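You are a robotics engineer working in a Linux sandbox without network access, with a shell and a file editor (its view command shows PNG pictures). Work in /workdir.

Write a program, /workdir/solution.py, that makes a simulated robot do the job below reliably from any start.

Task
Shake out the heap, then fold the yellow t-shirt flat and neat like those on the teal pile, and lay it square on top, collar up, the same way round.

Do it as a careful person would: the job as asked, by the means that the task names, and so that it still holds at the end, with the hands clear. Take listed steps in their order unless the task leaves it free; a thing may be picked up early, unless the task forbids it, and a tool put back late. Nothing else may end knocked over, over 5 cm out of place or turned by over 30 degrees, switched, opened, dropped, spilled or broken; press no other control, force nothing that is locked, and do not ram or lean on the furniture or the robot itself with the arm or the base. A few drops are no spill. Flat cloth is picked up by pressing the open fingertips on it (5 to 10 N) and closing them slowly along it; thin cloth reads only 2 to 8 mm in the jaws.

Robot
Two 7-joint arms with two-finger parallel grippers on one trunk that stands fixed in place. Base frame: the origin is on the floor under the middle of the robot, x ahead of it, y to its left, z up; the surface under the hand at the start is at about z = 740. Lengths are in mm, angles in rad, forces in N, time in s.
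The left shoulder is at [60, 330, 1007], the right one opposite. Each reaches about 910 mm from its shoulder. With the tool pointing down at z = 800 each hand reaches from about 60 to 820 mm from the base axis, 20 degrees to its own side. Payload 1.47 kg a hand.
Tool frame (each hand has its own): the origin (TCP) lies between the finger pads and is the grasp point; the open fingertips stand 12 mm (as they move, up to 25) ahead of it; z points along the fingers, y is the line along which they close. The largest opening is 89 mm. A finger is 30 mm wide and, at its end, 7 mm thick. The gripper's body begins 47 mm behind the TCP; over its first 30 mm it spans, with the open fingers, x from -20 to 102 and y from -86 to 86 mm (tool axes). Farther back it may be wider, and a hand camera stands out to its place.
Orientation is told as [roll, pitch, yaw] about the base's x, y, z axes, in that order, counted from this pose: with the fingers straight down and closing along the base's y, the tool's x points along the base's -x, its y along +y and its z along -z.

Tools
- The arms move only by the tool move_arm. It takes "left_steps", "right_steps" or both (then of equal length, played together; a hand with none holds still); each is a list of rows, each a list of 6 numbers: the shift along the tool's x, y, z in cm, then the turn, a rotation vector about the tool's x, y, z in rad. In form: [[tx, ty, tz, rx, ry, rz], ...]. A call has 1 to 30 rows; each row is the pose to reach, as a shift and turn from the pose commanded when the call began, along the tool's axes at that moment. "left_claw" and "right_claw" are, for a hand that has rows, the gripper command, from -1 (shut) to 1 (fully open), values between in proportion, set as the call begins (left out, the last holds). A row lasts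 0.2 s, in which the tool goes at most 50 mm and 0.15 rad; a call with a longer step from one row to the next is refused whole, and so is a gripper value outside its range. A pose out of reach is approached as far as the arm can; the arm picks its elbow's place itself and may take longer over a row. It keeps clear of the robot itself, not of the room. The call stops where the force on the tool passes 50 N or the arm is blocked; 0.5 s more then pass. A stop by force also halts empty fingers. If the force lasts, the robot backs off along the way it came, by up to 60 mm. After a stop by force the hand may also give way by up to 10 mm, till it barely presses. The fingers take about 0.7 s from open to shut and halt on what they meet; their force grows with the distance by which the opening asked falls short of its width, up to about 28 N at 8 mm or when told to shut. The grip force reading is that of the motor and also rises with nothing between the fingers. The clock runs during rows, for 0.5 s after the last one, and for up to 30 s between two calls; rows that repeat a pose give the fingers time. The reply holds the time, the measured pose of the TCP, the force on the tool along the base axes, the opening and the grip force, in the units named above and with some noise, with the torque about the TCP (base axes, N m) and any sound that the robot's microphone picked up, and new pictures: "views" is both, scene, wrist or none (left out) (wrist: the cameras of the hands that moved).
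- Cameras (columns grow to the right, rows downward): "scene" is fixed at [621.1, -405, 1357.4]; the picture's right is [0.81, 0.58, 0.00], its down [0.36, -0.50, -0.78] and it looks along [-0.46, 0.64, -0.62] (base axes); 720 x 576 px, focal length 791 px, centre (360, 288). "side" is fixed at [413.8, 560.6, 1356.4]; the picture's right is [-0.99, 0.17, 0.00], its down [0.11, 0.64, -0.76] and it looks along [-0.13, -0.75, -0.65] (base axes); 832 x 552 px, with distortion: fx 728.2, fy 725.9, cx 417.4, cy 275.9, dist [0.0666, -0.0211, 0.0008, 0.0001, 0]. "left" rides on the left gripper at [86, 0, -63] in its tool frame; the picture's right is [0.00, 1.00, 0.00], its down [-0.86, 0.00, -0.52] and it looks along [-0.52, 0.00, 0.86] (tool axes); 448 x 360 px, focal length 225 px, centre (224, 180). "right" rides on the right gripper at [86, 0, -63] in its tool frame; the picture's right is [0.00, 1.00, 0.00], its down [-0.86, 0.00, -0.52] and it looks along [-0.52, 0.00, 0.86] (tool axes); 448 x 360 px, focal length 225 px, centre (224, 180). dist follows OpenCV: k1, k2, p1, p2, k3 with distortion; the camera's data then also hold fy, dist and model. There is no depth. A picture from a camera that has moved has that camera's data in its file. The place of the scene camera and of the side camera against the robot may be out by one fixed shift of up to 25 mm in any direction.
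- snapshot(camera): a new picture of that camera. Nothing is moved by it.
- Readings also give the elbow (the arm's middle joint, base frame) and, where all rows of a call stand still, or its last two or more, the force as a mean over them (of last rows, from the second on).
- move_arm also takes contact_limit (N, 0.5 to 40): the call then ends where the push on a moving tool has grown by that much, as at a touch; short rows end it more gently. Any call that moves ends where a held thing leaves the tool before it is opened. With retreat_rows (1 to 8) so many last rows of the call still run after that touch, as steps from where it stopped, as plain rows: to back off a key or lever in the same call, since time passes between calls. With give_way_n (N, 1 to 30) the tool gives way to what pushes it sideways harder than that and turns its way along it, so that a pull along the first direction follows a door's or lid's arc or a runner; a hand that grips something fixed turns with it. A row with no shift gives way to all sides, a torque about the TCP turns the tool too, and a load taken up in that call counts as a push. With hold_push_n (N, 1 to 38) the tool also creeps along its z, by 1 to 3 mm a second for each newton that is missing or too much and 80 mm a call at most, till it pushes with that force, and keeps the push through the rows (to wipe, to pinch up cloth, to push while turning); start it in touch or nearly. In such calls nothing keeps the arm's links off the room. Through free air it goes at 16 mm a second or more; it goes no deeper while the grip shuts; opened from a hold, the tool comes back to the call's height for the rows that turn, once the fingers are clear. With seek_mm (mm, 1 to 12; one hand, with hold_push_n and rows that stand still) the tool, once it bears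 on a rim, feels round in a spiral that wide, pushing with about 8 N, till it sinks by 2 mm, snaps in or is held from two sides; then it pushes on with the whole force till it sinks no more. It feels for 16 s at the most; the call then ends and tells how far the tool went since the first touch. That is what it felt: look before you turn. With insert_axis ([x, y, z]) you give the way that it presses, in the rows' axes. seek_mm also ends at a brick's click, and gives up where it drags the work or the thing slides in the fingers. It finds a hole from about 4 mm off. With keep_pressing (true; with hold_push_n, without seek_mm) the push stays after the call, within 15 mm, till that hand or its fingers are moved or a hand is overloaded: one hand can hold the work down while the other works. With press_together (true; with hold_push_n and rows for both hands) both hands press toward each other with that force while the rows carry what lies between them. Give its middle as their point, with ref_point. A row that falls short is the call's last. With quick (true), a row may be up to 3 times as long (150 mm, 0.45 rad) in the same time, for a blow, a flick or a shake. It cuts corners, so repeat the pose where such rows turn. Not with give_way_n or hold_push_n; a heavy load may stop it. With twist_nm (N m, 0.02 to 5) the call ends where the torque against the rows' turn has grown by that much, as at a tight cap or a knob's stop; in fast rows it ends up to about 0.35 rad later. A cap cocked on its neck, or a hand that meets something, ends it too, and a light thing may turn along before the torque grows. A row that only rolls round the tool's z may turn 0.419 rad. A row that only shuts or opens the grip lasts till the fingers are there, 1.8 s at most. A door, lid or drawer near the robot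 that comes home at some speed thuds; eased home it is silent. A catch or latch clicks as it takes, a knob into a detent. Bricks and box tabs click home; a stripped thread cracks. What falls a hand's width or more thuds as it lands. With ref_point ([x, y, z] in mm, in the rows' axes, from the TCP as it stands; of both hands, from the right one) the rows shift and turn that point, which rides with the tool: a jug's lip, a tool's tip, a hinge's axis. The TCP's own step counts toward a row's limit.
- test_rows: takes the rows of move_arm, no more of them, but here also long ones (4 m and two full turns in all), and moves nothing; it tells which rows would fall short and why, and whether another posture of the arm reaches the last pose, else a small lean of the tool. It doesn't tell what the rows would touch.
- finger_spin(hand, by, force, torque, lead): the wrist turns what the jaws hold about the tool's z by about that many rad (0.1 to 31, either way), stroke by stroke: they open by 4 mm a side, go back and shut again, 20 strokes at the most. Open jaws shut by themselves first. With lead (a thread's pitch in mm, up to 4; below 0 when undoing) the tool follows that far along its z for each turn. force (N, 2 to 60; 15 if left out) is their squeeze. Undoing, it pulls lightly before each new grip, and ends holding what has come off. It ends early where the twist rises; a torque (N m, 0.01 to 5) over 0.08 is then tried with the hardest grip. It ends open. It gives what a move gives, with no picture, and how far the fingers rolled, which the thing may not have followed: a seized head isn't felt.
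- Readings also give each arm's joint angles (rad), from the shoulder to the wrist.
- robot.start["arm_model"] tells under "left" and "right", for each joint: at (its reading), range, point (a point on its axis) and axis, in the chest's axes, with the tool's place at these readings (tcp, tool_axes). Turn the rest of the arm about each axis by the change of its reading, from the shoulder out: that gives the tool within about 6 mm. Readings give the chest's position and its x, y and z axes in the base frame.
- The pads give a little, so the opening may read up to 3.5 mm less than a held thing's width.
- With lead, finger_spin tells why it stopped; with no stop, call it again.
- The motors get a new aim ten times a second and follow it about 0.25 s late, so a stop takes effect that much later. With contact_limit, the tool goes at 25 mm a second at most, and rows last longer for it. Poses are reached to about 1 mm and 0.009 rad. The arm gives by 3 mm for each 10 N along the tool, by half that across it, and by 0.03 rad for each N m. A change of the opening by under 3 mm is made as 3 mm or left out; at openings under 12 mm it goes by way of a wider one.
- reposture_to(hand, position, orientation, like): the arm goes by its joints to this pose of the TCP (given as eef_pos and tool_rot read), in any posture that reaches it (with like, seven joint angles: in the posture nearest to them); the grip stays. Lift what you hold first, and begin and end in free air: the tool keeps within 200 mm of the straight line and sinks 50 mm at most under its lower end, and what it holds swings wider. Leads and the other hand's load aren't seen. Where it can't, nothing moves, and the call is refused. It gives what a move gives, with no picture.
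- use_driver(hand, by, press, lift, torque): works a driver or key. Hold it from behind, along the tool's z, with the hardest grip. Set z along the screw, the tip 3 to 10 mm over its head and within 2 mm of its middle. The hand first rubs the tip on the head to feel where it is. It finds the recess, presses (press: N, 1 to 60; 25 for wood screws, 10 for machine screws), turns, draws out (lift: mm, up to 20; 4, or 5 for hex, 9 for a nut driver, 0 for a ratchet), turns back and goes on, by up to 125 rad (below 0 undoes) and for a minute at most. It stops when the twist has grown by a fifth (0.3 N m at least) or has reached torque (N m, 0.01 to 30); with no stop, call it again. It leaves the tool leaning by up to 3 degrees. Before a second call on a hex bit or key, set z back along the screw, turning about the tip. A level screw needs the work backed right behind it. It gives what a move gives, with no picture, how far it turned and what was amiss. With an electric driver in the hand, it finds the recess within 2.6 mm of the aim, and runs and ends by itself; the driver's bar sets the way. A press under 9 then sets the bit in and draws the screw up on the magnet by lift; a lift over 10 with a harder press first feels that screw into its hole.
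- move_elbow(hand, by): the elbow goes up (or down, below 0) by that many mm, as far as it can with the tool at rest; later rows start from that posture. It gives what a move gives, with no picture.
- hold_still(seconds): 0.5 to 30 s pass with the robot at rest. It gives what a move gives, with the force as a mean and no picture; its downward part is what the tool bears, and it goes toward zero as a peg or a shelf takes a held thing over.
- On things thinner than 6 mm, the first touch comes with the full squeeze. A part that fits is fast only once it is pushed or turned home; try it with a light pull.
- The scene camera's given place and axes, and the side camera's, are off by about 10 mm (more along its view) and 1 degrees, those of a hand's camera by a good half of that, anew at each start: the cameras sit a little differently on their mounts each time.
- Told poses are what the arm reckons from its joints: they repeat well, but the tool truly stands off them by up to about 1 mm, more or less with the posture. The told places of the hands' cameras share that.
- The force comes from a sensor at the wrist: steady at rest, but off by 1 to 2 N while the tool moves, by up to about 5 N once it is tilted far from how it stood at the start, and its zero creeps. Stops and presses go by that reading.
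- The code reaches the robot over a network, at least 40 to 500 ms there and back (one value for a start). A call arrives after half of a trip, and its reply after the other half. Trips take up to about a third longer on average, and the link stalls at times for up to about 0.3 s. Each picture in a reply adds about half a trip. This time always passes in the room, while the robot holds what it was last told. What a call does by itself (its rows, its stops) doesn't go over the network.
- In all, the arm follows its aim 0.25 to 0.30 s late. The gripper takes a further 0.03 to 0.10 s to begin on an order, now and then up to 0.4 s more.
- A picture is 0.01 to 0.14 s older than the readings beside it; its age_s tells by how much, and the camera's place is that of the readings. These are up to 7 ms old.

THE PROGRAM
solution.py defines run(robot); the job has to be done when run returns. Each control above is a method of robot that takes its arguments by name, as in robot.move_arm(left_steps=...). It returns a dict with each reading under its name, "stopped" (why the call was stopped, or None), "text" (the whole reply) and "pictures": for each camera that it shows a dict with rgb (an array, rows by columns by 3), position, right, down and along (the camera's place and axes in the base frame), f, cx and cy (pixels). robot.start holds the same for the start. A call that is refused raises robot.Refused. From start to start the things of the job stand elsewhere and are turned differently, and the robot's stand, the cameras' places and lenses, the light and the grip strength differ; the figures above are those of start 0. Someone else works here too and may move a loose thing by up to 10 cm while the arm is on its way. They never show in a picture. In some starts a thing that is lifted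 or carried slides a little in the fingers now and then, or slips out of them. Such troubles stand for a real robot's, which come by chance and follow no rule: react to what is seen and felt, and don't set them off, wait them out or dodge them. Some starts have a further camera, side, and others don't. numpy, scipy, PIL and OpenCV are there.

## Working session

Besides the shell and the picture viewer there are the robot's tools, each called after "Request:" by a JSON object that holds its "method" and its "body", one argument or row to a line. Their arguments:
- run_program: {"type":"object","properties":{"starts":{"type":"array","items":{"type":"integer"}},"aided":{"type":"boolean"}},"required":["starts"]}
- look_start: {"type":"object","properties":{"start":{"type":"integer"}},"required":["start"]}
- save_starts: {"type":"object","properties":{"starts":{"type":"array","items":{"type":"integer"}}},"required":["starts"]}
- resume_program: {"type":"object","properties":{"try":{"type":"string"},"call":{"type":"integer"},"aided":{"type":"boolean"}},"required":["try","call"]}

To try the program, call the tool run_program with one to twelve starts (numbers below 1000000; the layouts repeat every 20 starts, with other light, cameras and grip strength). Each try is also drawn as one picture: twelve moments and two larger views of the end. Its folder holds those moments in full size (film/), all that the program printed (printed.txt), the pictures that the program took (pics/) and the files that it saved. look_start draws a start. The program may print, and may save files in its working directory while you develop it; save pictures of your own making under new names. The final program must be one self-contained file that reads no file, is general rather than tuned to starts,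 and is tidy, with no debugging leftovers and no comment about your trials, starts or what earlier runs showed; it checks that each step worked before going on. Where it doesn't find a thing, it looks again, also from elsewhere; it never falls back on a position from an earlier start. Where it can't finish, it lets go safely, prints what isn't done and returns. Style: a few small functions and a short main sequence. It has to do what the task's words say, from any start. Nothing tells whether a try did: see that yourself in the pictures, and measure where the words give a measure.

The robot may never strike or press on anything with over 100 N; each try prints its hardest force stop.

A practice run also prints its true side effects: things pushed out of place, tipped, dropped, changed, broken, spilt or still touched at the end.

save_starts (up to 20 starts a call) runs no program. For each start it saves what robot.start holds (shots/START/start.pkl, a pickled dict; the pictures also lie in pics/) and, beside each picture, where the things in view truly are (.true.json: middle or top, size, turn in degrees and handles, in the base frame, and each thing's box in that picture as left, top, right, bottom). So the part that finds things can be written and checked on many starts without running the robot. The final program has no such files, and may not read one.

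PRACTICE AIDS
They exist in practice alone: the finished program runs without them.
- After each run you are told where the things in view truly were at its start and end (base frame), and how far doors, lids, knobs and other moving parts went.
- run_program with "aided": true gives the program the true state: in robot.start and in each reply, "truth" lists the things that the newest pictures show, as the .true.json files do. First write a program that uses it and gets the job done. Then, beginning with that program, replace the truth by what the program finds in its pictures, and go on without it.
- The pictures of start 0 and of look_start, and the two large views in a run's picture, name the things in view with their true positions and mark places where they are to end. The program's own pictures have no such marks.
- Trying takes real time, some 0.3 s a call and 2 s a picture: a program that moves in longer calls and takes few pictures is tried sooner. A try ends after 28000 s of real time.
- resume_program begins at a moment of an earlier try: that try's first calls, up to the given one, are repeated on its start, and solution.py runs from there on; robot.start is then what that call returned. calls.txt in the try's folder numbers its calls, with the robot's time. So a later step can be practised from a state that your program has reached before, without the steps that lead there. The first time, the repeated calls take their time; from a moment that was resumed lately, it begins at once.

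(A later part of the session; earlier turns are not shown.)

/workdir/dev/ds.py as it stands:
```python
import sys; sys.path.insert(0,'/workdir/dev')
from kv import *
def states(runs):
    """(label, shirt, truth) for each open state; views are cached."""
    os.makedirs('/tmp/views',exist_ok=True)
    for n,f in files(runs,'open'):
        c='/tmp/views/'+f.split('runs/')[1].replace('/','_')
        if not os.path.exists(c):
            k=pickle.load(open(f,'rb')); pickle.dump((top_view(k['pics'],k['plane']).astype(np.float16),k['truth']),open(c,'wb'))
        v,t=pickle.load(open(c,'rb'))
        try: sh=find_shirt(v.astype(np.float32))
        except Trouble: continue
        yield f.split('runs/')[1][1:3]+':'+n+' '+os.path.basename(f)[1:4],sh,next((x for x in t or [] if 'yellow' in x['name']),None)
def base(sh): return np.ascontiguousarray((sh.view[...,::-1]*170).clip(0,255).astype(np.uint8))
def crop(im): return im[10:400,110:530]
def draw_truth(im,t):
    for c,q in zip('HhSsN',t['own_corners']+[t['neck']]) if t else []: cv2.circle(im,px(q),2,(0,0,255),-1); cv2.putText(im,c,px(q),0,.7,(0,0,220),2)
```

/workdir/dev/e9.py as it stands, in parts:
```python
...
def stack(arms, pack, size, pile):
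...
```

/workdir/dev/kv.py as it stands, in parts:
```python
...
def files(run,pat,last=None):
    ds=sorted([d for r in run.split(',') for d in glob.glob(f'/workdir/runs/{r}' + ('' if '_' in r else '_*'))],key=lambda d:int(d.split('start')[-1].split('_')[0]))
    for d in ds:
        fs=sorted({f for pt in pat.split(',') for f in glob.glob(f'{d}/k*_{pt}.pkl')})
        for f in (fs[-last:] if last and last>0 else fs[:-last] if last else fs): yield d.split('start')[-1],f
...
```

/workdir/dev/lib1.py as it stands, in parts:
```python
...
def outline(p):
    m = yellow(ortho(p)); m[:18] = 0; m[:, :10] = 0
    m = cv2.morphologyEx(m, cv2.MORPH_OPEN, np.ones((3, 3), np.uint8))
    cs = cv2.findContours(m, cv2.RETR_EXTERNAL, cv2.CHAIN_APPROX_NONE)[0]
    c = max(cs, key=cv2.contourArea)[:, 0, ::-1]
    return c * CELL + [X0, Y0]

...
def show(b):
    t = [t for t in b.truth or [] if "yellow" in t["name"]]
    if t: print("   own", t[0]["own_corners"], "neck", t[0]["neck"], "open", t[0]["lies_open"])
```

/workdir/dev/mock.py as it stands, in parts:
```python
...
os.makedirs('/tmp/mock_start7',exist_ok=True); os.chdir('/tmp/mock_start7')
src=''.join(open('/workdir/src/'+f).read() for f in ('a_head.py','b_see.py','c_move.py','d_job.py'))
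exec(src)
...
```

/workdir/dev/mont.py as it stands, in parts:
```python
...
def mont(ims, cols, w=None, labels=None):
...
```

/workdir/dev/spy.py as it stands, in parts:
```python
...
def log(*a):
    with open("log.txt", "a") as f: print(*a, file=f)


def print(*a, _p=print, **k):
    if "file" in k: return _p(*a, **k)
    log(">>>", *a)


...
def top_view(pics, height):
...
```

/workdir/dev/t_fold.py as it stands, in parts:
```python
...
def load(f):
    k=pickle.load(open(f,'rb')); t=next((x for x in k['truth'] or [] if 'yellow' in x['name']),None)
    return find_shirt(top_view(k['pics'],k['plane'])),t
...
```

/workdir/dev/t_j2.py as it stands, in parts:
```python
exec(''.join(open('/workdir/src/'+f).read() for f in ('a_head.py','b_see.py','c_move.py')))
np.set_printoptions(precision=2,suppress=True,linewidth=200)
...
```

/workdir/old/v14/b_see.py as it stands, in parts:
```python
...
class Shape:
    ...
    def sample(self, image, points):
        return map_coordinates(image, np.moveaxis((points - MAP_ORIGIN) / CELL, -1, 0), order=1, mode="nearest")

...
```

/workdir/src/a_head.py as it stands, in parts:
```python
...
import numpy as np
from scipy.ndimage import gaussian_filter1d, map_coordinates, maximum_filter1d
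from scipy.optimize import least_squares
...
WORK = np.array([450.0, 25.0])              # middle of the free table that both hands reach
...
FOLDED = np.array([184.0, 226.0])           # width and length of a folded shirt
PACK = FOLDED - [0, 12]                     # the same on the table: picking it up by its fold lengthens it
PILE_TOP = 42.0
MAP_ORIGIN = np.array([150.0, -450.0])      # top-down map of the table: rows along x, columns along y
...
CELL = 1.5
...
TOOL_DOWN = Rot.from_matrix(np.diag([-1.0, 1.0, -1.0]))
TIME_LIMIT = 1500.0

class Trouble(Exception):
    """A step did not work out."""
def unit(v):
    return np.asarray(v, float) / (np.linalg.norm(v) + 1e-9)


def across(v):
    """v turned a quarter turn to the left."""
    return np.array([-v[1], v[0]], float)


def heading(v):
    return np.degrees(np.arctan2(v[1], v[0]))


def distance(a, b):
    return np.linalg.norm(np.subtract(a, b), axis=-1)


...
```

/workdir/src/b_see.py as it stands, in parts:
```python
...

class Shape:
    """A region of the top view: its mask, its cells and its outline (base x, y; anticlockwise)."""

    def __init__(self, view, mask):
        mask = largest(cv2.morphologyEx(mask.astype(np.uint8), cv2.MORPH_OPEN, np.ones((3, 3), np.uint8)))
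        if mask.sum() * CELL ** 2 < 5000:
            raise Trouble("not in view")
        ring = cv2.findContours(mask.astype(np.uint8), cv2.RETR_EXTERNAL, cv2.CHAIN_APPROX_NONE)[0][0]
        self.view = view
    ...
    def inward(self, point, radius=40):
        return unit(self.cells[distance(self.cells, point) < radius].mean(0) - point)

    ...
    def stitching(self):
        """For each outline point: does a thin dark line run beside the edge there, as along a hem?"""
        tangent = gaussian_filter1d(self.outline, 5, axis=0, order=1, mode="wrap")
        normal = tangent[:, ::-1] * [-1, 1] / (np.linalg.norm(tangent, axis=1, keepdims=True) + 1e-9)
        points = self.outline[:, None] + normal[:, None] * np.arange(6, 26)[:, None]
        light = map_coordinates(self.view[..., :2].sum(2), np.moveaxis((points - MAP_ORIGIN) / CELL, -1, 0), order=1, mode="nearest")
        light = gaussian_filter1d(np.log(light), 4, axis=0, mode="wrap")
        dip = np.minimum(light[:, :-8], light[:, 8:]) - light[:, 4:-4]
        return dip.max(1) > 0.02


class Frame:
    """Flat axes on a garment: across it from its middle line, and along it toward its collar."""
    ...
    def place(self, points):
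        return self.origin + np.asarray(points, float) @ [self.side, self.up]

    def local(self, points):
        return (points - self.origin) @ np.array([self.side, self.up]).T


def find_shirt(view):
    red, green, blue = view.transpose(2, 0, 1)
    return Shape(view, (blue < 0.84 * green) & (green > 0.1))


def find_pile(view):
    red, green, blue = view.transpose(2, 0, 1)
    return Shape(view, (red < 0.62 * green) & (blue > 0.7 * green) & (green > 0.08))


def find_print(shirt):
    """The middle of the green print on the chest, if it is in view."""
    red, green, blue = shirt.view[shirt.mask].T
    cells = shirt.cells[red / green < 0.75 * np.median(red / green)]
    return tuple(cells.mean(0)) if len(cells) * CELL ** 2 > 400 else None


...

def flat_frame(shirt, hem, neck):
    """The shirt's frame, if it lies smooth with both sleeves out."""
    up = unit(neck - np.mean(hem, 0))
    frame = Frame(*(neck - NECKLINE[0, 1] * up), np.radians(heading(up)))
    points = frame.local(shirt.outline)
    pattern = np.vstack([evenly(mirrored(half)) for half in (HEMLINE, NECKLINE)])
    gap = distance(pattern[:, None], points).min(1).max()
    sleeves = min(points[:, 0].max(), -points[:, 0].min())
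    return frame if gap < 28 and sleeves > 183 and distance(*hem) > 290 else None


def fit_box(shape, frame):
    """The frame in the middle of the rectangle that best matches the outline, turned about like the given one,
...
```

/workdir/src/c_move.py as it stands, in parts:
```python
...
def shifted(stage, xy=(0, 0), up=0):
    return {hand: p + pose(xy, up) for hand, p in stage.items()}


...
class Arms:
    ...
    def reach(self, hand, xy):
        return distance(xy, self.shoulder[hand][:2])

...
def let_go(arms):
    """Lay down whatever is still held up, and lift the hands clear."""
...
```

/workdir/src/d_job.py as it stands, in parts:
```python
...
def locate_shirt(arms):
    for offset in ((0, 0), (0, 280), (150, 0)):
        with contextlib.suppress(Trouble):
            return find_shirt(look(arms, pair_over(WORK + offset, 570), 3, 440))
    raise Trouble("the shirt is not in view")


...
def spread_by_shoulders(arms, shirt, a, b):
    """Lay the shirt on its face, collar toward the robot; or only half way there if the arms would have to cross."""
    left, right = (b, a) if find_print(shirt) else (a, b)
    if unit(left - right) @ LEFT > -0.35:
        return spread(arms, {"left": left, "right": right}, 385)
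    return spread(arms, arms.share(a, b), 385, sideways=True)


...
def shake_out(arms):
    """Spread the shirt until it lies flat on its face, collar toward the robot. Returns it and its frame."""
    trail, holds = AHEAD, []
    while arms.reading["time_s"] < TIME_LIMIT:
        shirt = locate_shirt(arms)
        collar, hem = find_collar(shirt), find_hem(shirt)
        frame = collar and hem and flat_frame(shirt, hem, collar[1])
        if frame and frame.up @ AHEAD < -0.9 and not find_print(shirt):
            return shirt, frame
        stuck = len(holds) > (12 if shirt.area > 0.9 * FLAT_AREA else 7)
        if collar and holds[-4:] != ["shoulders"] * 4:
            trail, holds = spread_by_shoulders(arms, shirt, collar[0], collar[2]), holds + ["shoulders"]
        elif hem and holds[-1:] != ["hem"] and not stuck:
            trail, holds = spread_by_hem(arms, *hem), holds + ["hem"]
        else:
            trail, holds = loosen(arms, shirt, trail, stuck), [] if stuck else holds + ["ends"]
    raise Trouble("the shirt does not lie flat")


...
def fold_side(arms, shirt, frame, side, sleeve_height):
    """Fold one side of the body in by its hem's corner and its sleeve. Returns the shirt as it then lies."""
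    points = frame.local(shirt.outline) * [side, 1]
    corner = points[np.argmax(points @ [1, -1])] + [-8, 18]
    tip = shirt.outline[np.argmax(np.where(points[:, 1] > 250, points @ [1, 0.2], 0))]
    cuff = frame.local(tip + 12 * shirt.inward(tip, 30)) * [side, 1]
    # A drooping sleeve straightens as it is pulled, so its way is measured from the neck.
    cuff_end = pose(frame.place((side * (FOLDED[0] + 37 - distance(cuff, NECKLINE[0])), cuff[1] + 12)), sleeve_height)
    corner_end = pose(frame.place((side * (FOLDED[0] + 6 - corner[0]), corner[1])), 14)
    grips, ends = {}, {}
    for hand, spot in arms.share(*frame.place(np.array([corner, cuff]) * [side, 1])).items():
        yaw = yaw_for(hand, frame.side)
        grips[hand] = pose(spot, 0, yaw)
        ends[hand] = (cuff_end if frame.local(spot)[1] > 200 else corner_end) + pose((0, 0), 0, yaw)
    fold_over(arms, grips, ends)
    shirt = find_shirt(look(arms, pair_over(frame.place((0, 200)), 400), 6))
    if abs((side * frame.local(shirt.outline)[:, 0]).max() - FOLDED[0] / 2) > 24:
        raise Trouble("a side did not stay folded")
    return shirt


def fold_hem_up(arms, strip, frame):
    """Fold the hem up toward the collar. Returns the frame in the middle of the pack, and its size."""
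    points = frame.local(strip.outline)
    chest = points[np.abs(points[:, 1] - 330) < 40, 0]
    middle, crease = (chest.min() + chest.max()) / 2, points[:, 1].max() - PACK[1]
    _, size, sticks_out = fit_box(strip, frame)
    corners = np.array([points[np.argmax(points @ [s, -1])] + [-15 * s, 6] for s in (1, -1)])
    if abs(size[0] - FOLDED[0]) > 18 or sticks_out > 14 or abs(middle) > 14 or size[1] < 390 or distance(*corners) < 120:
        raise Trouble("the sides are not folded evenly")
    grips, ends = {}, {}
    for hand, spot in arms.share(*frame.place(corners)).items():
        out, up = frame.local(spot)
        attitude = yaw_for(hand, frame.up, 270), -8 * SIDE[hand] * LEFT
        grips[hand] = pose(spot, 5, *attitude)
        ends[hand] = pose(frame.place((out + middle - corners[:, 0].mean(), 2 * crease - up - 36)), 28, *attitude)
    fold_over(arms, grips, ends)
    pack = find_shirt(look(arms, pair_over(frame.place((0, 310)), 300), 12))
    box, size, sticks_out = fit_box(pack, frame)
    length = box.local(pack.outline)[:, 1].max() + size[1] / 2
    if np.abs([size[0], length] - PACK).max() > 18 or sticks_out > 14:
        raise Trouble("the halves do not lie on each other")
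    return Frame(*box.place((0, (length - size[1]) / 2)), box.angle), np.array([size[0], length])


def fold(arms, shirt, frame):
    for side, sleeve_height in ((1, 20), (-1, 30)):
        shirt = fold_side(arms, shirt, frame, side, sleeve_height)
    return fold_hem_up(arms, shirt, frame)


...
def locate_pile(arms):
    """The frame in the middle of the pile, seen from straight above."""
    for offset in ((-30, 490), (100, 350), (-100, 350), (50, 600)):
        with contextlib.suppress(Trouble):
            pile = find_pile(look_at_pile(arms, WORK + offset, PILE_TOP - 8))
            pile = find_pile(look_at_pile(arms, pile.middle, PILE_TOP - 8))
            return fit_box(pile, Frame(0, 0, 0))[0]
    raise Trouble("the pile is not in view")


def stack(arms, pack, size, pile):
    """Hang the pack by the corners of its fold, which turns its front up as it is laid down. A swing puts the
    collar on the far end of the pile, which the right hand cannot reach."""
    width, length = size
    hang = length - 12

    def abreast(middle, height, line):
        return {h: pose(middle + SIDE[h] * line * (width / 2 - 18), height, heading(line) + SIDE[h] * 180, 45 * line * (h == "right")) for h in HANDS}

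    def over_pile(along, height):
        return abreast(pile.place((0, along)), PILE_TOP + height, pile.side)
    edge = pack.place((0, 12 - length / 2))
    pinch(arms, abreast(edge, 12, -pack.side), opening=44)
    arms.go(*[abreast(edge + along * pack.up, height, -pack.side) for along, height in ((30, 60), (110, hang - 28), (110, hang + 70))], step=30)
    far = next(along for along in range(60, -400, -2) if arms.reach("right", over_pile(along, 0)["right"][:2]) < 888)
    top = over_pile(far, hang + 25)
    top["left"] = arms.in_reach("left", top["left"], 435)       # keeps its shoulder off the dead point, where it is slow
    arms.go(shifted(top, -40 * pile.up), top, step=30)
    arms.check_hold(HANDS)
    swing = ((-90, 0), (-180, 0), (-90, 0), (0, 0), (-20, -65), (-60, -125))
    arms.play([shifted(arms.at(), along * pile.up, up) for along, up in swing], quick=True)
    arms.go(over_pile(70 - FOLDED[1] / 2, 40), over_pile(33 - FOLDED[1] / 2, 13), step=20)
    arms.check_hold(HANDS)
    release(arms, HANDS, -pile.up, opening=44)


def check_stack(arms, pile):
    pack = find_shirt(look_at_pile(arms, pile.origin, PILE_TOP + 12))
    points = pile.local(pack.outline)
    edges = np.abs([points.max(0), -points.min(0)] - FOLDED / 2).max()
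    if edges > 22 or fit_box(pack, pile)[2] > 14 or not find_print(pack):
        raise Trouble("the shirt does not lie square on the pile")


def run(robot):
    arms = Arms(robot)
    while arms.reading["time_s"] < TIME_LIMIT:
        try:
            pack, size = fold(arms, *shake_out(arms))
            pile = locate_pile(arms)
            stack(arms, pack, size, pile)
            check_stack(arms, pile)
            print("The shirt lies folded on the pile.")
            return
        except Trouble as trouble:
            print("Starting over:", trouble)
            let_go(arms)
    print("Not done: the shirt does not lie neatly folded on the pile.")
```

View /workdir/view/a.jpg

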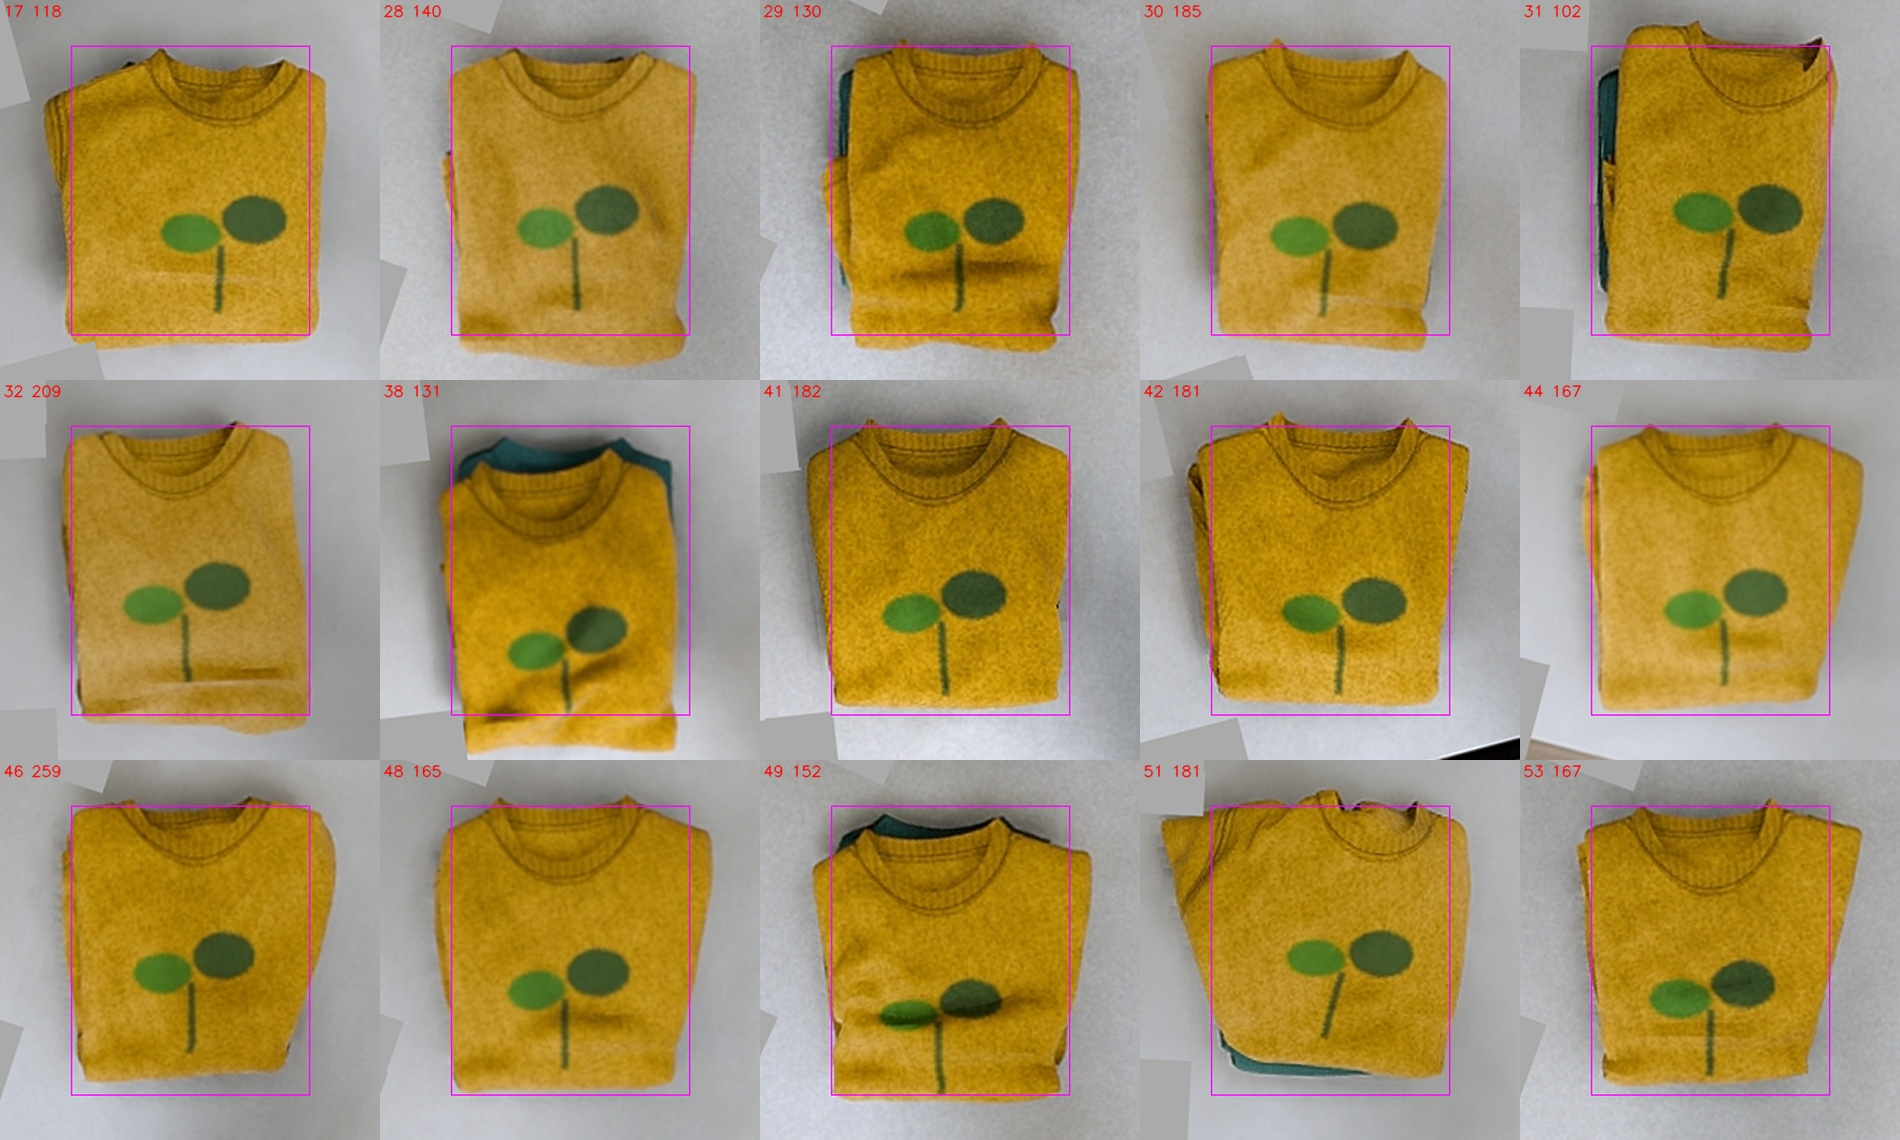

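```bash
cd /workdir/dev; cat > t_neck.py <<'EOF'
from ds import *
def find_neckband(pack, frame):
    light = np.log(pack.view[..., 0])
    lines = (cv2.GaussianBlur(light, (0, 0), 2) - light).clip(-0.08, 0.08) * cv2.erode(pack.mask.astype(np.uint8), np.ones((7, 7)))
    angles = np.radians(np.arange(-60, 61, 3))
    centres = np.mgrid[-50:51, 80:150].reshape(2, -1).T
    arcs = frame.place(centres[:, None] + 62 * np.stack([np.sin(angles), -np.cos(angles)], 1))
    scores = map_coordinates(lines, np.moveaxis((arcs - MAP_ORIGIN) / CELL, -1, 0), order=1).mean(1)
    return centres[np.argmax(scores)], scores.max(), scores[np.abs(centres[:,0]-centres[np.argmax(scores),0])>20].max()
for n,f in files(sys.argv[1],'end*'):
    k=pickle.load(open(f,'rb'))
    if 'plane' not in k: continue
    pf=[g for g in sorted(glob.glob(os.path.dirname(f)+'/k*_pile.pkl')) if os.path.basename(g)<os.path.basename(f)][-1]; kp=pickle.load(open(pf,'rb'))
    pile=fit_box(find_pile(top_view(kp['pics'],kp['plane'])),Frame(0,0,0))[0]
    sh=find_shirt(top_view(k['pics'],PILE_TOP+16))
    y=[t for t in k['truth'] or [] if 'yellow' in t['name']]; T=[t for t in kp['truth'] or [] if 'teal' in t['name']]
    print(n,find_neckband(sh,pile),pile.local(np.array(y[0]['neck'][:2])).round(), 'pile err',[(pile.local(np.array(t['centre'][:2])).round(), round((t['yaw']+90-np.degrees(pile.angle)+90)%180-90,1)) for t in T][-1:])
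print(y[0]); print(T)
EOF
python3 t_neck.py 014,015,016
```

```text
17 (array([-27, 117]), np.float64(0.06003652351083851), np.float64(0.011201946551842284)) [-33.  97.] pile err [(array([-3., 12.]), np.float64(-2.7))]
28 (array([ -4, 122]), np.float64(0.053944176084975516), np.float64(0.008767197877476532)) [ -8. 103.] pile err [(array([ 5., 14.]), np.float64(-2.4))]
29 (array([-14, 116]), np.float64(0.0696962075326069), np.float64(0.014296019506154757)) [-18. 108.] pile err [(array([-2., 11.]), np.float64(-2.8))]
30 (array([-12, 113]), np.float64(0.04847426850609695), np.float64(0.012965896590266566)) [-10. 106.] pile err [(array([ 4., 12.]), np.float64(-2.5))]
31 (array([-43, 128]), np.float64(0.05225963786161268), np.float64(0.010514546667176555)) [-36. 120.] pile err [(array([ 5., 13.]), np.float64(-2.9))]
32 (array([ 12, 125]), np.float64(0.03906210604613363), np.float64(0.010855685434403352)) [ 15. 108.] pile err [(array([ 1., 13.]), np.float64(-1.8))]
38 (array([20, 89]), np.float64(0.06873825514489769), np.float64(0.008091729929776215)) [21. 80.] pile err [(array([-1., 16.]), np.float64(-2.8))]
41 (array([ 13, 120]), np.float64(0.0517497038299113), np.float64(0.013194638975010511)) [  8. 115.] pile err [(array([-7., 17.]), np.float64(-2.8))]
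42 (array([ -8, 116]), np.float64(0.03891466513940484), np.float64(0.01386580567903281)) [-12. 113.] pile err [(array([ 0., 12.]), np.float64(-2.3))]
44 (array([ -8, 121]), np.float64(0.04829337244327767), np.float64(0.006973413262134993)) [ -7. 111.] pile err [(array([ 8., 17.]), np.float64(-1.9))]
46 (array([ -3, 136]), np.float64(0.052651994133215405), np.float64(0.007902056873806107)) [ -2. 114.] pile err [(array([ 5., 14.]), np.float64(-2.1))]
48 (array([  6, 120]), np.float64(0.04912476898297338), np.float64(0.009334661029866385)) [  1. 115.] pile err [(array([ 4., 13.]), np.float64(-2.6))]
49 (array([13, 96]), np.float64(0.042636843954723704), np.float64(0.010599627064592063)) [12. 92.] pile err [(array([ 1., 15.]), np.float64(-2.4))]
51 (array([-46, 138]), np.float64(0.02696864867666361), np.float64(0.012321411738648739)) [-36. 119.] pile err [(array([-1., 14.]), np.float64(-2.8))]
53 (array([  5, 111]), np.float64(0.029362800221896405), np.float64(0.014305721186944512)) [  2. 110.] pile err [(array([ 5., 17.]), np.float64(-2.0))]
{'name': 'yellow t-shirt', 'centre': [427.0, 481.0, 793.0], 'corners': [[302.0, 526.0, 794.0], [361.0, 377.0, 800.0], [554.0, 402.0, 802.0], [479.0, 607.0, 793.0]], 'top_z': 812.0, 'own_corners': [[497.0, 566.0, 788.0], [556.0, 433.0, 790.0], [492.0, 510.0, 791.0], [476.0, 458.0, 792.0]], 'lies_open': 0.29, 'neck': [527.0, 519.0, 783.0]}
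[{'name': 'folded teal t-shirt', 'centre': [430.0, 481.0, 771.0], 'size': [189.0, 229.0, 21.0], 'yaw': -70.0, 'tilt': 0, 'foot_top_z': [761.0, 782.0]}, {'name': 'folded teal t-shirt', 'centre': [438.0, 490.0, 750.0], 'size': [189.0, 229.0, 21.0], 'yaw': -72.0, 'tilt': 0, 'foot_top_z': [738.0, 762.0]}]
```

```bash
cd /workdir/dev; sed -i "s/for t in T\]\[-1:\])/for t in T][:1])/" t_neck.py; python3 t_neck.py 014,015,016 | sed 's/np.float64//g; s/array//g' | head -15 | cut -c1-200; ls ../shots/7 ../shots/7/pics; python3 - <<'EOF'
import json
print(json.load(open('/workdir/shots/7/pics/000_scene.true.json')))
EOF
```

```text
17 (([-27, 117]), (0.06003652351083851), (0.011201946551842284)) [-33.  97.] pile err [(([-6.,  3.]), (0.3))]
28 (([ -4, 122]), (0.053944176084975516), (0.008767197877476532)) [ -8. 103.] pile err [(([-1.,  4.]), (0.6))]
29 (([-14, 116]), (0.0696962075326069), (0.014296019506154757)) [-18. 108.] pile err [(([-4.,  1.]), (0.2))]
30 (([-12, 113]), (0.04847426850609695), (0.012965896590266566)) [-10. 106.] pile err [(([-1.,  3.]), (0.5))]
31 (([-43, 128]), (0.05225963786161268), (0.010514546667176555)) [-36. 120.] pile err [(([-0.,  2.]), (0.1))]
32 (([ 12, 125]), (0.03906210604613363), (0.010855685434403352)) [ 15. 108.] pile err [(([-1.,  3.]), (1.2))]
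38 (([20, 89]), (0.06873825514489769), (0.008091729929776215)) [21. 80.] pile err [(([2., 5.]), (0.2))]
41 (([ 13, 120]), (0.0517497038299113), (0.013194638975010511)) [  8. 115.] pile err [(([-5.,  6.]), (0.2))]
42 (([ -8, 116]), (0.03891466513940484), (0.01386580567903281)) [-12. 113.] pile err [(([-2.,  3.]), (-0.3))]
44 (([ -8, 121]), (0.04829337244327767), (0.006973413262134993)) [ -7. 111.] pile err [(([-2.,  4.]), (0.1))]
46 (([ -3, 136]), (0.052651994133215405), (0.007902056873806107)) [ -2. 114.] pile err [(([-2.,  2.]), (-0.1))]
48 (([  6, 120]), (0.04912476898297338), (0.009334661029866385)) [  1. 115.] pile err [(([-3.,  2.]), (0.4))]
49 (([13, 96]), (0.042636843954723704), (0.010599627064592063)) [12. 92.] pile err [(([-2.,  6.]), (0.6))]
51 (([-46, 138]), (0.02696864867666361), (0.012321411738648739)) [-36. 119.] pile err [(([-6.,  3.]), (0.2))]
53 (([  5, 111]), (0.029362800221896405), (0.014305721186944512)) [  2. 110.] pile err [(([-1.,  6.]), (0.0))]
../shots/7:
pics
start.pkl

../shots/7/pics:
000_left.json
000_left.png
000_left.true.json
000_right.json
000_right.png
000_right.true.json
000_scene.json
000_scene.png
000_scene.true.json
000_side.json
000_side.png
000_side.true.json
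{'time_s': 0.0, 'things': [{'name': 'yellow t-shirt', 'centre': [423.0, 59.0, 772.0], 'corners': [[322.0, 111.0, 744.0], [471.0, -58.0, 748.0], [521.0, 15.0, 742.0], [352.0, 159.0, 744.0]], 'top_z': 851.0, 'own_corners': [[344.0, 55.0, 741.0], [416.0, 64.0, 741.0], [472.0, -39.0, 741.0], [368.0, 136.0, 741.0]], 'lies_open': 0.2, 'neck': [507.0, 37.0, 745.0], 'box': [282, 394, 481, 576]}, {'name': 'folded teal t-shirt', 'centre': [401.0, 538.0, 771.0], 'size': [189.0, 229.0, 21.0], 'yaw': -81.0, 'tilt': 0, 'foot_top_z': [761.0, 782.0], 'box': [527, 210, 720, 332]}, {'name': 'folded teal t-shirt', 'centre': [412.0, 549.0, 750.0], 'size': [189.0, 229.0, 21.0], 'yaw': -84.0, 'tilt': 0, 'foot_top_z': [738.0, 762.0], 'box': [530, 272, 720, 347]}]}
```

```bash
cd /workdir; mkdir -p dev/old/v16; cp src/*.py dev/old/v16/; python3 - <<'EOF'
import re
def sub(f,a,b):
    s=open(f).read(); assert s.count(a)==1,(f,a,s.count(a)); open(f,'w').write(s.replace(a,b))
A,B,C,D=['src/'+n for n in ('a_head.py','b_see.py','c_move.py','d_job.py')]
sub(A,"PACK = FOLDED - [0, 12]                     # the same on the table: picking it up by its fold lengthens it","PACK = FOLDED - 8                           # the same on the table: it loosens a little as it is carried")
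sub(A,"TIME_LIMIT = 1500.0","TIME_LIMIT = 1600.0                         # after this the job is not begun anew")
sub(B,'''def find_shirt(view):
    red, green, blue = view.transpose(2, 0, 1)
    return Shape(view, (blue < 0.84 * green) & (green > 0.1))


def find_pile(view):
    red, green, blue = view.transpose(2, 0, 1)
    return Shape(view, (red < 0.62 * green) & (blue > 0.7 * green) & (green > 0.08))


def find_print(shirt):
    """The middle of the green print on the chest, if it is in view."""
    red, green, blue = shirt.view[shirt.mask].T
    cells = shirt.cells[red / green < 0.75 * np.median(red / green)]
    return tuple(cells.mean(0)) if len(cells) * CELL ** 2 > 400 else None
''','''def teal(view):
    red, green, blue = view.transpose(2, 0, 1)
    return (red < 0.62 * green) & (blue > 0.7 * green) & (green > 0.08)


def find_shirt(view):
    red, green, blue = view.transpose(2, 0, 1)
    return Shape(view, (blue < 0.84 * green) & (green > 0.1))


def print_mask(shirt):
    redness = shirt.view[..., 0] / shirt.view[..., 1]
    return shirt.mask & (redness < 0.75 * np.median(redness[shirt.mask]))


def face_up(shirt):
    """Is the green print on the chest in view?"""
    return print_mask(shirt).sum() * CELL ** 2 > 400
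''')
sub(B,'''def flat_frame(shirt, hem, neck):''','''def shoulders_across_from(shirt, a, b):
    """A spot on each shoulder, judged from the hem alone."""
    frame = Frame(*(a + b) / 2, np.radians(heading(across(b - a))))
    ends = [shirt.outline[np.argmin(distance(shirt.outline, p))] for p in frame.place([(-135, 395), (135, 395)])]
    return [p + 12 * shirt.inward(p) for p in ends]


def flat_frame(shirt, hem, neck):''')
sub(B,"distance(*hem) > 290","distance(*hem) > 295")
open(B,'a').write('''

def collar_offset(pack, frame):
    """How far the round seam of a folded shirt's collar lies off the middle line; far off if it does not show."""
    light = np.log(pack.view[..., 0])
    lines = (cv2.GaussianBlur(light, (0, 0), 2) - light).clip(-0.08, 0.08) * binary_erosion(pack.mask, iterations=3)
    centres, angles = np.mgrid[-50:51, 80:150].reshape(2, -1).T, np.radians(np.arange(-60, 61, 3))
    scores = sample(lines, frame.place(centres[:, None] + 62 * np.stack([np.sin(angles), -np.cos(angles)], 1))).mean(1)
    return abs(centres[np.argmax(scores), 0]) if scores.max() > 0.018 else FOLDED[0]


def ridge_shade(pack, frame):
    """How much darker than their surroundings the darkest parts of a folded shirt's front are."""
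    plain = binary_erosion(pack.mask & ~print_mask(pack), iterations=4) * 1.0
    fine, broad = (cv2.GaussianBlur(pack.view[..., 0] * plain, (0, 0), s) / (cv2.GaussianBlur(plain, (0, 0), s) + 1e-9) for s in (2, 20))
    front = frame.place(np.mgrid[-70:70, -95:40].reshape(2, -1).T)
    front = front[sample(plain, front) > 0.99]
    return 1 - np.percentile(sample(fine, front) / sample(broad, front), 1) if len(front) else 1
''')
sub(B,'''        light = map_coordinates(self.view[..., :2].sum(2), np.moveaxis((points - MAP_ORIGIN) / CELL, -1, 0), order=1, mode="nearest")
        light = gaussian_filter1d(np.log(light), 4, axis=0, mode="wrap")''','''        light = gaussian_filter1d(np.log(sample(self.view[..., :2].sum(2), points)), 4, axis=0, mode="wrap")''')
sub(B,'''class Shape:''','''def sample(layer, points):
    """The values of a layer of the top view at these places."""
    return map_coordinates(layer, np.moveaxis((points - MAP_ORIGIN) / CELL, -1, 0), order=1, mode="nearest")


class Shape:''')
sub(A,"import gaussian_filter1d,","import binary_erosion, gaussian_filter1d,")
sub(D,"(b, a) if find_print(shirt) else","(b, a) if face_up(shirt) else")
sub(D,"and not find_print(shirt):","and not face_up(shirt):")
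sub(D,'''    while arms.reading["time_s"] < TIME_LIMIT:
        shirt = locate_shirt(arms)''','''    while arms.reading["time_s"] < TIME_LIMIT + 500:
        shirt = locate_shirt(arms)''')
sub(D,'''        if collar and holds[-4:] != ["shoulders"] * 4:
            trail, holds = spread_by_shoulders(arms, shirt, collar[0], collar[2]), holds + ["shoulders"]
        elif hem and holds[-1:] != ["hem"] and not stuck:
''','''        if collar and holds[-3:] != ["shoulders"] * 3:
            trail, holds = spread_by_shoulders(arms, shirt, collar[0], collar[2]), holds + ["shoulders"]
        elif hem and holds[-1:] == ["hem"]:
            trail, holds = spread_by_shoulders(arms, shirt, *shoulders_across_from(shirt, *hem)), holds + ["shoulders"]
        elif hem and not stuck:
''')
sub(D,"(FOLDED[0] + 37 - distance(cuff","(PACK[0] + 38 - distance(cuff")
sub(D,"(FOLDED[0] + 6 - corner[0])","(PACK[0] - corner[0])")
sub(D,"[:, 0]).max() - FOLDED[0] / 2) > 24","[:, 0]).max() - PACK[0] / 2) > 24")
sub(D,"abs(size[0] - FOLDED[0]) > 18","abs(size[0] - PACK[0]) > 18")
sub(D,'''            pile = find_pile(look_at_pile(arms, WORK + offset, PILE_TOP - 8))
            pile = find_pile(look_at_pile(arms, pile.middle, PILE_TOP - 8))
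            return fit_box(pile, Frame(0, 0, 0))[0]
''','''            middle = WORK + offset
            for _ in range(2):
                view = look_at_pile(arms, middle, PILE_TOP - 8)
                box = fit_box(Shape(view, teal(view)), Frame(0, 0, 0))[0]
                middle = box.place((0, 4))      # the collar stands out beyond the box
            return Frame(*middle, box.angle)
''')
sub(D,'''    far = next(along for along in range(60, -400, -2) if arms.reach("right", over_pile(along, 0)["right"][:2]) < 888)
    top = over_pile(far, hang + 25)
''','''    top = over_pile(48, hang + 25)
    outward = top["right"][:2] - arms.shoulder["right"][:2]
    top = shifted(top, -unit(outward) * max(0, np.linalg.norm(outward) - 890))
''')
sub(D,"over_pile(70 - FOLDED[1] / 2, 40), over_pile(33 - FOLDED[1] / 2, 13)","over_pile(61 - FOLDED[1] / 2, 40), over_pile(24 - FOLDED[1] / 2, 13)")
s=open(D).read()
s=s[:s.index("def check_stack")]+'''def check_stack(arms, pile):
    """Measure the shirt on the pile, each fault as a share of what is allowed; while time is plenty, keep a margin."""
    pack = find_shirt(look_at_pile(arms, pile.origin, PILE_TOP + 16))
    points, (box, _, sticks_out) = pile.local(pack.outline), fit_box(pack, pile)
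    faults = {"is off the pile's edges": np.abs([points.max(0), -points.min(0)] - FOLDED / 2).max() / 25,
              "leaves the pile uncovered": (Shape(pack.view, pack.mask | teal(pack.view)).area - pack.area) / 6000,
              "differs in size": np.abs(np.ptp(points, axis=0) - FOLDED).max() / 27,
              "sticks out": sticks_out / 15,
              "is askew": abs(np.degrees(box.angle - pile.angle)) / 7,
              "has its collar off the middle": collar_offset(pack, box) / 20,
              "is not smooth": ridge_shade(pack, box) / 0.25}
    worst = max(faults, key=faults.get)
    if faults[worst] > (0.85 if arms.reading["time_s"] < 0.6 * TIME_LIMIT else 1):
        raise Trouble("the folded shirt " + worst)


def run(robot):
    arms = Arms(robot)
    while arms.reading["time_s"] < TIME_LIMIT:
        try:
            pack, size = fold(arms, *shake_out(arms))
            pile = locate_pile(arms)
            stack(arms, pack, size, pile)
            check_stack(arms, pile)
            print("The shirt lies folded on the pile.")
            return
        except Trouble as trouble:
            print("Setback:", trouble)
            let_go(arms)
    print("Not done: the shirt does not lie neatly folded on the pile.")
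'''
open(D,'w').write(s)
EOF
cat > dev/t_chk.py <<'EOF'
from ds import *
exec(open('/workdir/src/d_job.py').read().replace("    worst = max(faults","    return faults\n    worst = max(faults"))
ims=[];labs=[]
for n,f in files(sys.argv[1],'end*'):
    k=pickle.load(open(f,'rb'))
    if 'plane' not in k: continue
    pf=[g for g in sorted(glob.glob(os.path.dirname(f)+'/k*_pile.pkl')) if os.path.basename(g)<os.path.basename(f)][-1]; kp=pickle.load(open(pf,'rb'))
    look_at_pile=lambda a,m,p:top_view(kp['pics'],p); pile=locate_pile(None)
    look_at_pile=lambda a,m,p:top_view(k['pics'],p); faults=check_stack(None,pile)
    sh=find_shirt(look_at_pile(0,0,PILE_TOP+16)); P=pile.local(sh.outline); box,size,out=fit_box(sh,pile)
    s='%s %s lo %s hi %s box %s'%(n,os.path.basename(f)[1:4],P.min(0).round(),P.max(0).round(),size.round())+' | '+' '.join('%s %.2f'%(a,v)+'*'*int(v>.85) for a,v in zip('edge teal size out ang col smooth'.split(),faults.values()))
    y=[t for t in k['truth'] or [] if 'yellow' in t['name']]
    if y: s+=' | true %s neck %s top %.0f'%(pile.local(np.array(y[0]['corners'])[:,:2]).round().astype(int).tolist(),pile.local(np.array(y[0]['neck'][:2])).round(),y[0]['top_z']-782)
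    print(s)
    g=np.indices((300,300)).transpose(1,2,0)[...,::-1]*[-1,-1]+150
    uv=((pile.place(g)-MAP_ORIGIN)/CELL).astype(np.float32)
    im=cv2.remap(base(sh),uv[...,1],uv[...,0],cv2.INTER_CUBIC); cv2.rectangle(im,(150-94,150-114),(150+94,150+114),(255,0,255),1); ims.append(im); labs.append(n+' '+os.path.basename(f)[1:4]+' %.2f'%max(faults.values()))
cv2.imwrite('/workdir/view/a.jpg',mont(ims,5,380,labs))
EOF
cd dev; python3 t_chk.py 014,015,016 | cut -c1-170; cd ..; grep -n "find_pile\|find_print" src/* dev/*.py | cut -c1-120
```

```text
17 118 lo [-107. -129.] hi [116. 107.] box [204. 218.] | edge 0.95* teal 0.00 size 1.44* out 0.90* ang 0.11 col 1.40* smooth 0.34 | true [[-100, -118], [-111, 85], [114, 
28 140 lo [ -99. -143.] hi [102. 107.] box [188. 237.] | edge 1.19* teal 0.00 size 0.88* out 0.49 ang 0.35 col 0.05 smooth 1.03* | true [[83, -129], [-86, -131], [-101, 8
29 130 lo [-102. -132.] hi [102. 115.] box [183. 232.] | edge 0.76 teal 0.03 size 0.77 out 0.96* ang 0.84 col 0.05 smooth 1.22* | true [[71, -130], [-79, -127], [-108, 91
30 185 lo [ -92. -130.] hi [ 99. 115.] box [178. 227.] | edge 0.69 teal 0.00 size 0.73 out 0.75 ang 0.57 col 0.40 smooth 1.13* | true [[-68, -129], [-95, 83], [98, 92], [
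31 102 lo [-100. -131.] hi [ 89. 129.] box [170. 244.] | edge 0.73 teal 0.13 size 1.26* out 0.57 ang 0.82 col 1.25* smooth 0.36 | true [[-73, -128], [-91, 119], [64, 119]
32 209 lo [ -94. -133.] hi [102. 113.] box [182. 230.] | edge 0.79 teal 0.00 size 0.72 out 0.26 ang 0.60 col 0.10 smooth 0.97* | true [[84, -123], [-90, -130], [-77, 99],
38 131 lo [ -85. -148.] hi [104.  92.] box [178. 222.] | edge 1.42* teal 0.29 size 0.55 out 0.32 ang 0.36 col 0.40 smooth 1.49* | true [[-75, -142], [-66, 72], [108, 60],
41 182 lo [ -95. -113.] hi [114. 115.] box [195. 218.] | edge 0.87* teal 0.00 size 0.92* out 0.60 ang 0.02 col 0.30 smooth 0.33 | true [[-85, -103], [-93, 84], [113, 87],
42 181 lo [-109. -111.] hi [113. 120.] box [203. 217.] | edge 0.85 teal 0.00 size 1.43* out 0.72 ang 0.54 col 0.30 smooth 0.33 | true [[-82, -110], [-109, 91], [114, 90],
44 167 lo [-120. -114.] hi [101. 112.] box [204. 214.] | edge 1.13* teal 0.00 size 1.40* out 0.88* ang 0.48 col 0.30 smooth 0.98* | true [[84, -112], [-85, -96], [-132, 8
46 259 lo [-114. -107.] hi [102. 117.] box [206. 213.] | edge 0.89* teal 0.00 size 1.19* out 0.52 ang 0.39 col 0.15 smooth 1.19* | true [[84, -105], [-72, -100], [-120, 9
48 165 lo [-112. -116.] hi [108. 118.] box [205. 223.] | edge 0.80 teal 0.00 size 1.32* out 0.68 ang 0.14 col 0.25 smooth 1.24* | true [[91, -106], [-78, -106], [-118, 90
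49 152 lo [-111. -125.] hi [109. 101.] box [201. 210.] | edge 0.78 teal 0.06 size 1.35* out 0.76 ang 0.00 col 0.80 smooth 0.88* | true [[92, -110], [-79, -109], [-108, 75
51 181 lo [-111. -105.] hi [133. 123.] box [226. 208.] | edge 1.66* teal 0.06 size 2.22* out 1.21* ang 0.67 col 2.25* smooth 0.30 | true [[79, -77], [-93, -104], [-121, 1
53 167 lo [-119. -110.] hi [105. 115.] box [201. 211.] | edge 1.09* teal 0.00 size 1.51* out 1.27* ang 0.54 col 0.20 smooth 0.25 | true [[85, -103], [-75, -98], [-117, 92
dev/t_neck.py:14:    pile=fit_box(find_pile(top_view(kp['pics'],kp['plane'])),Frame(0,0,0))[0]
```

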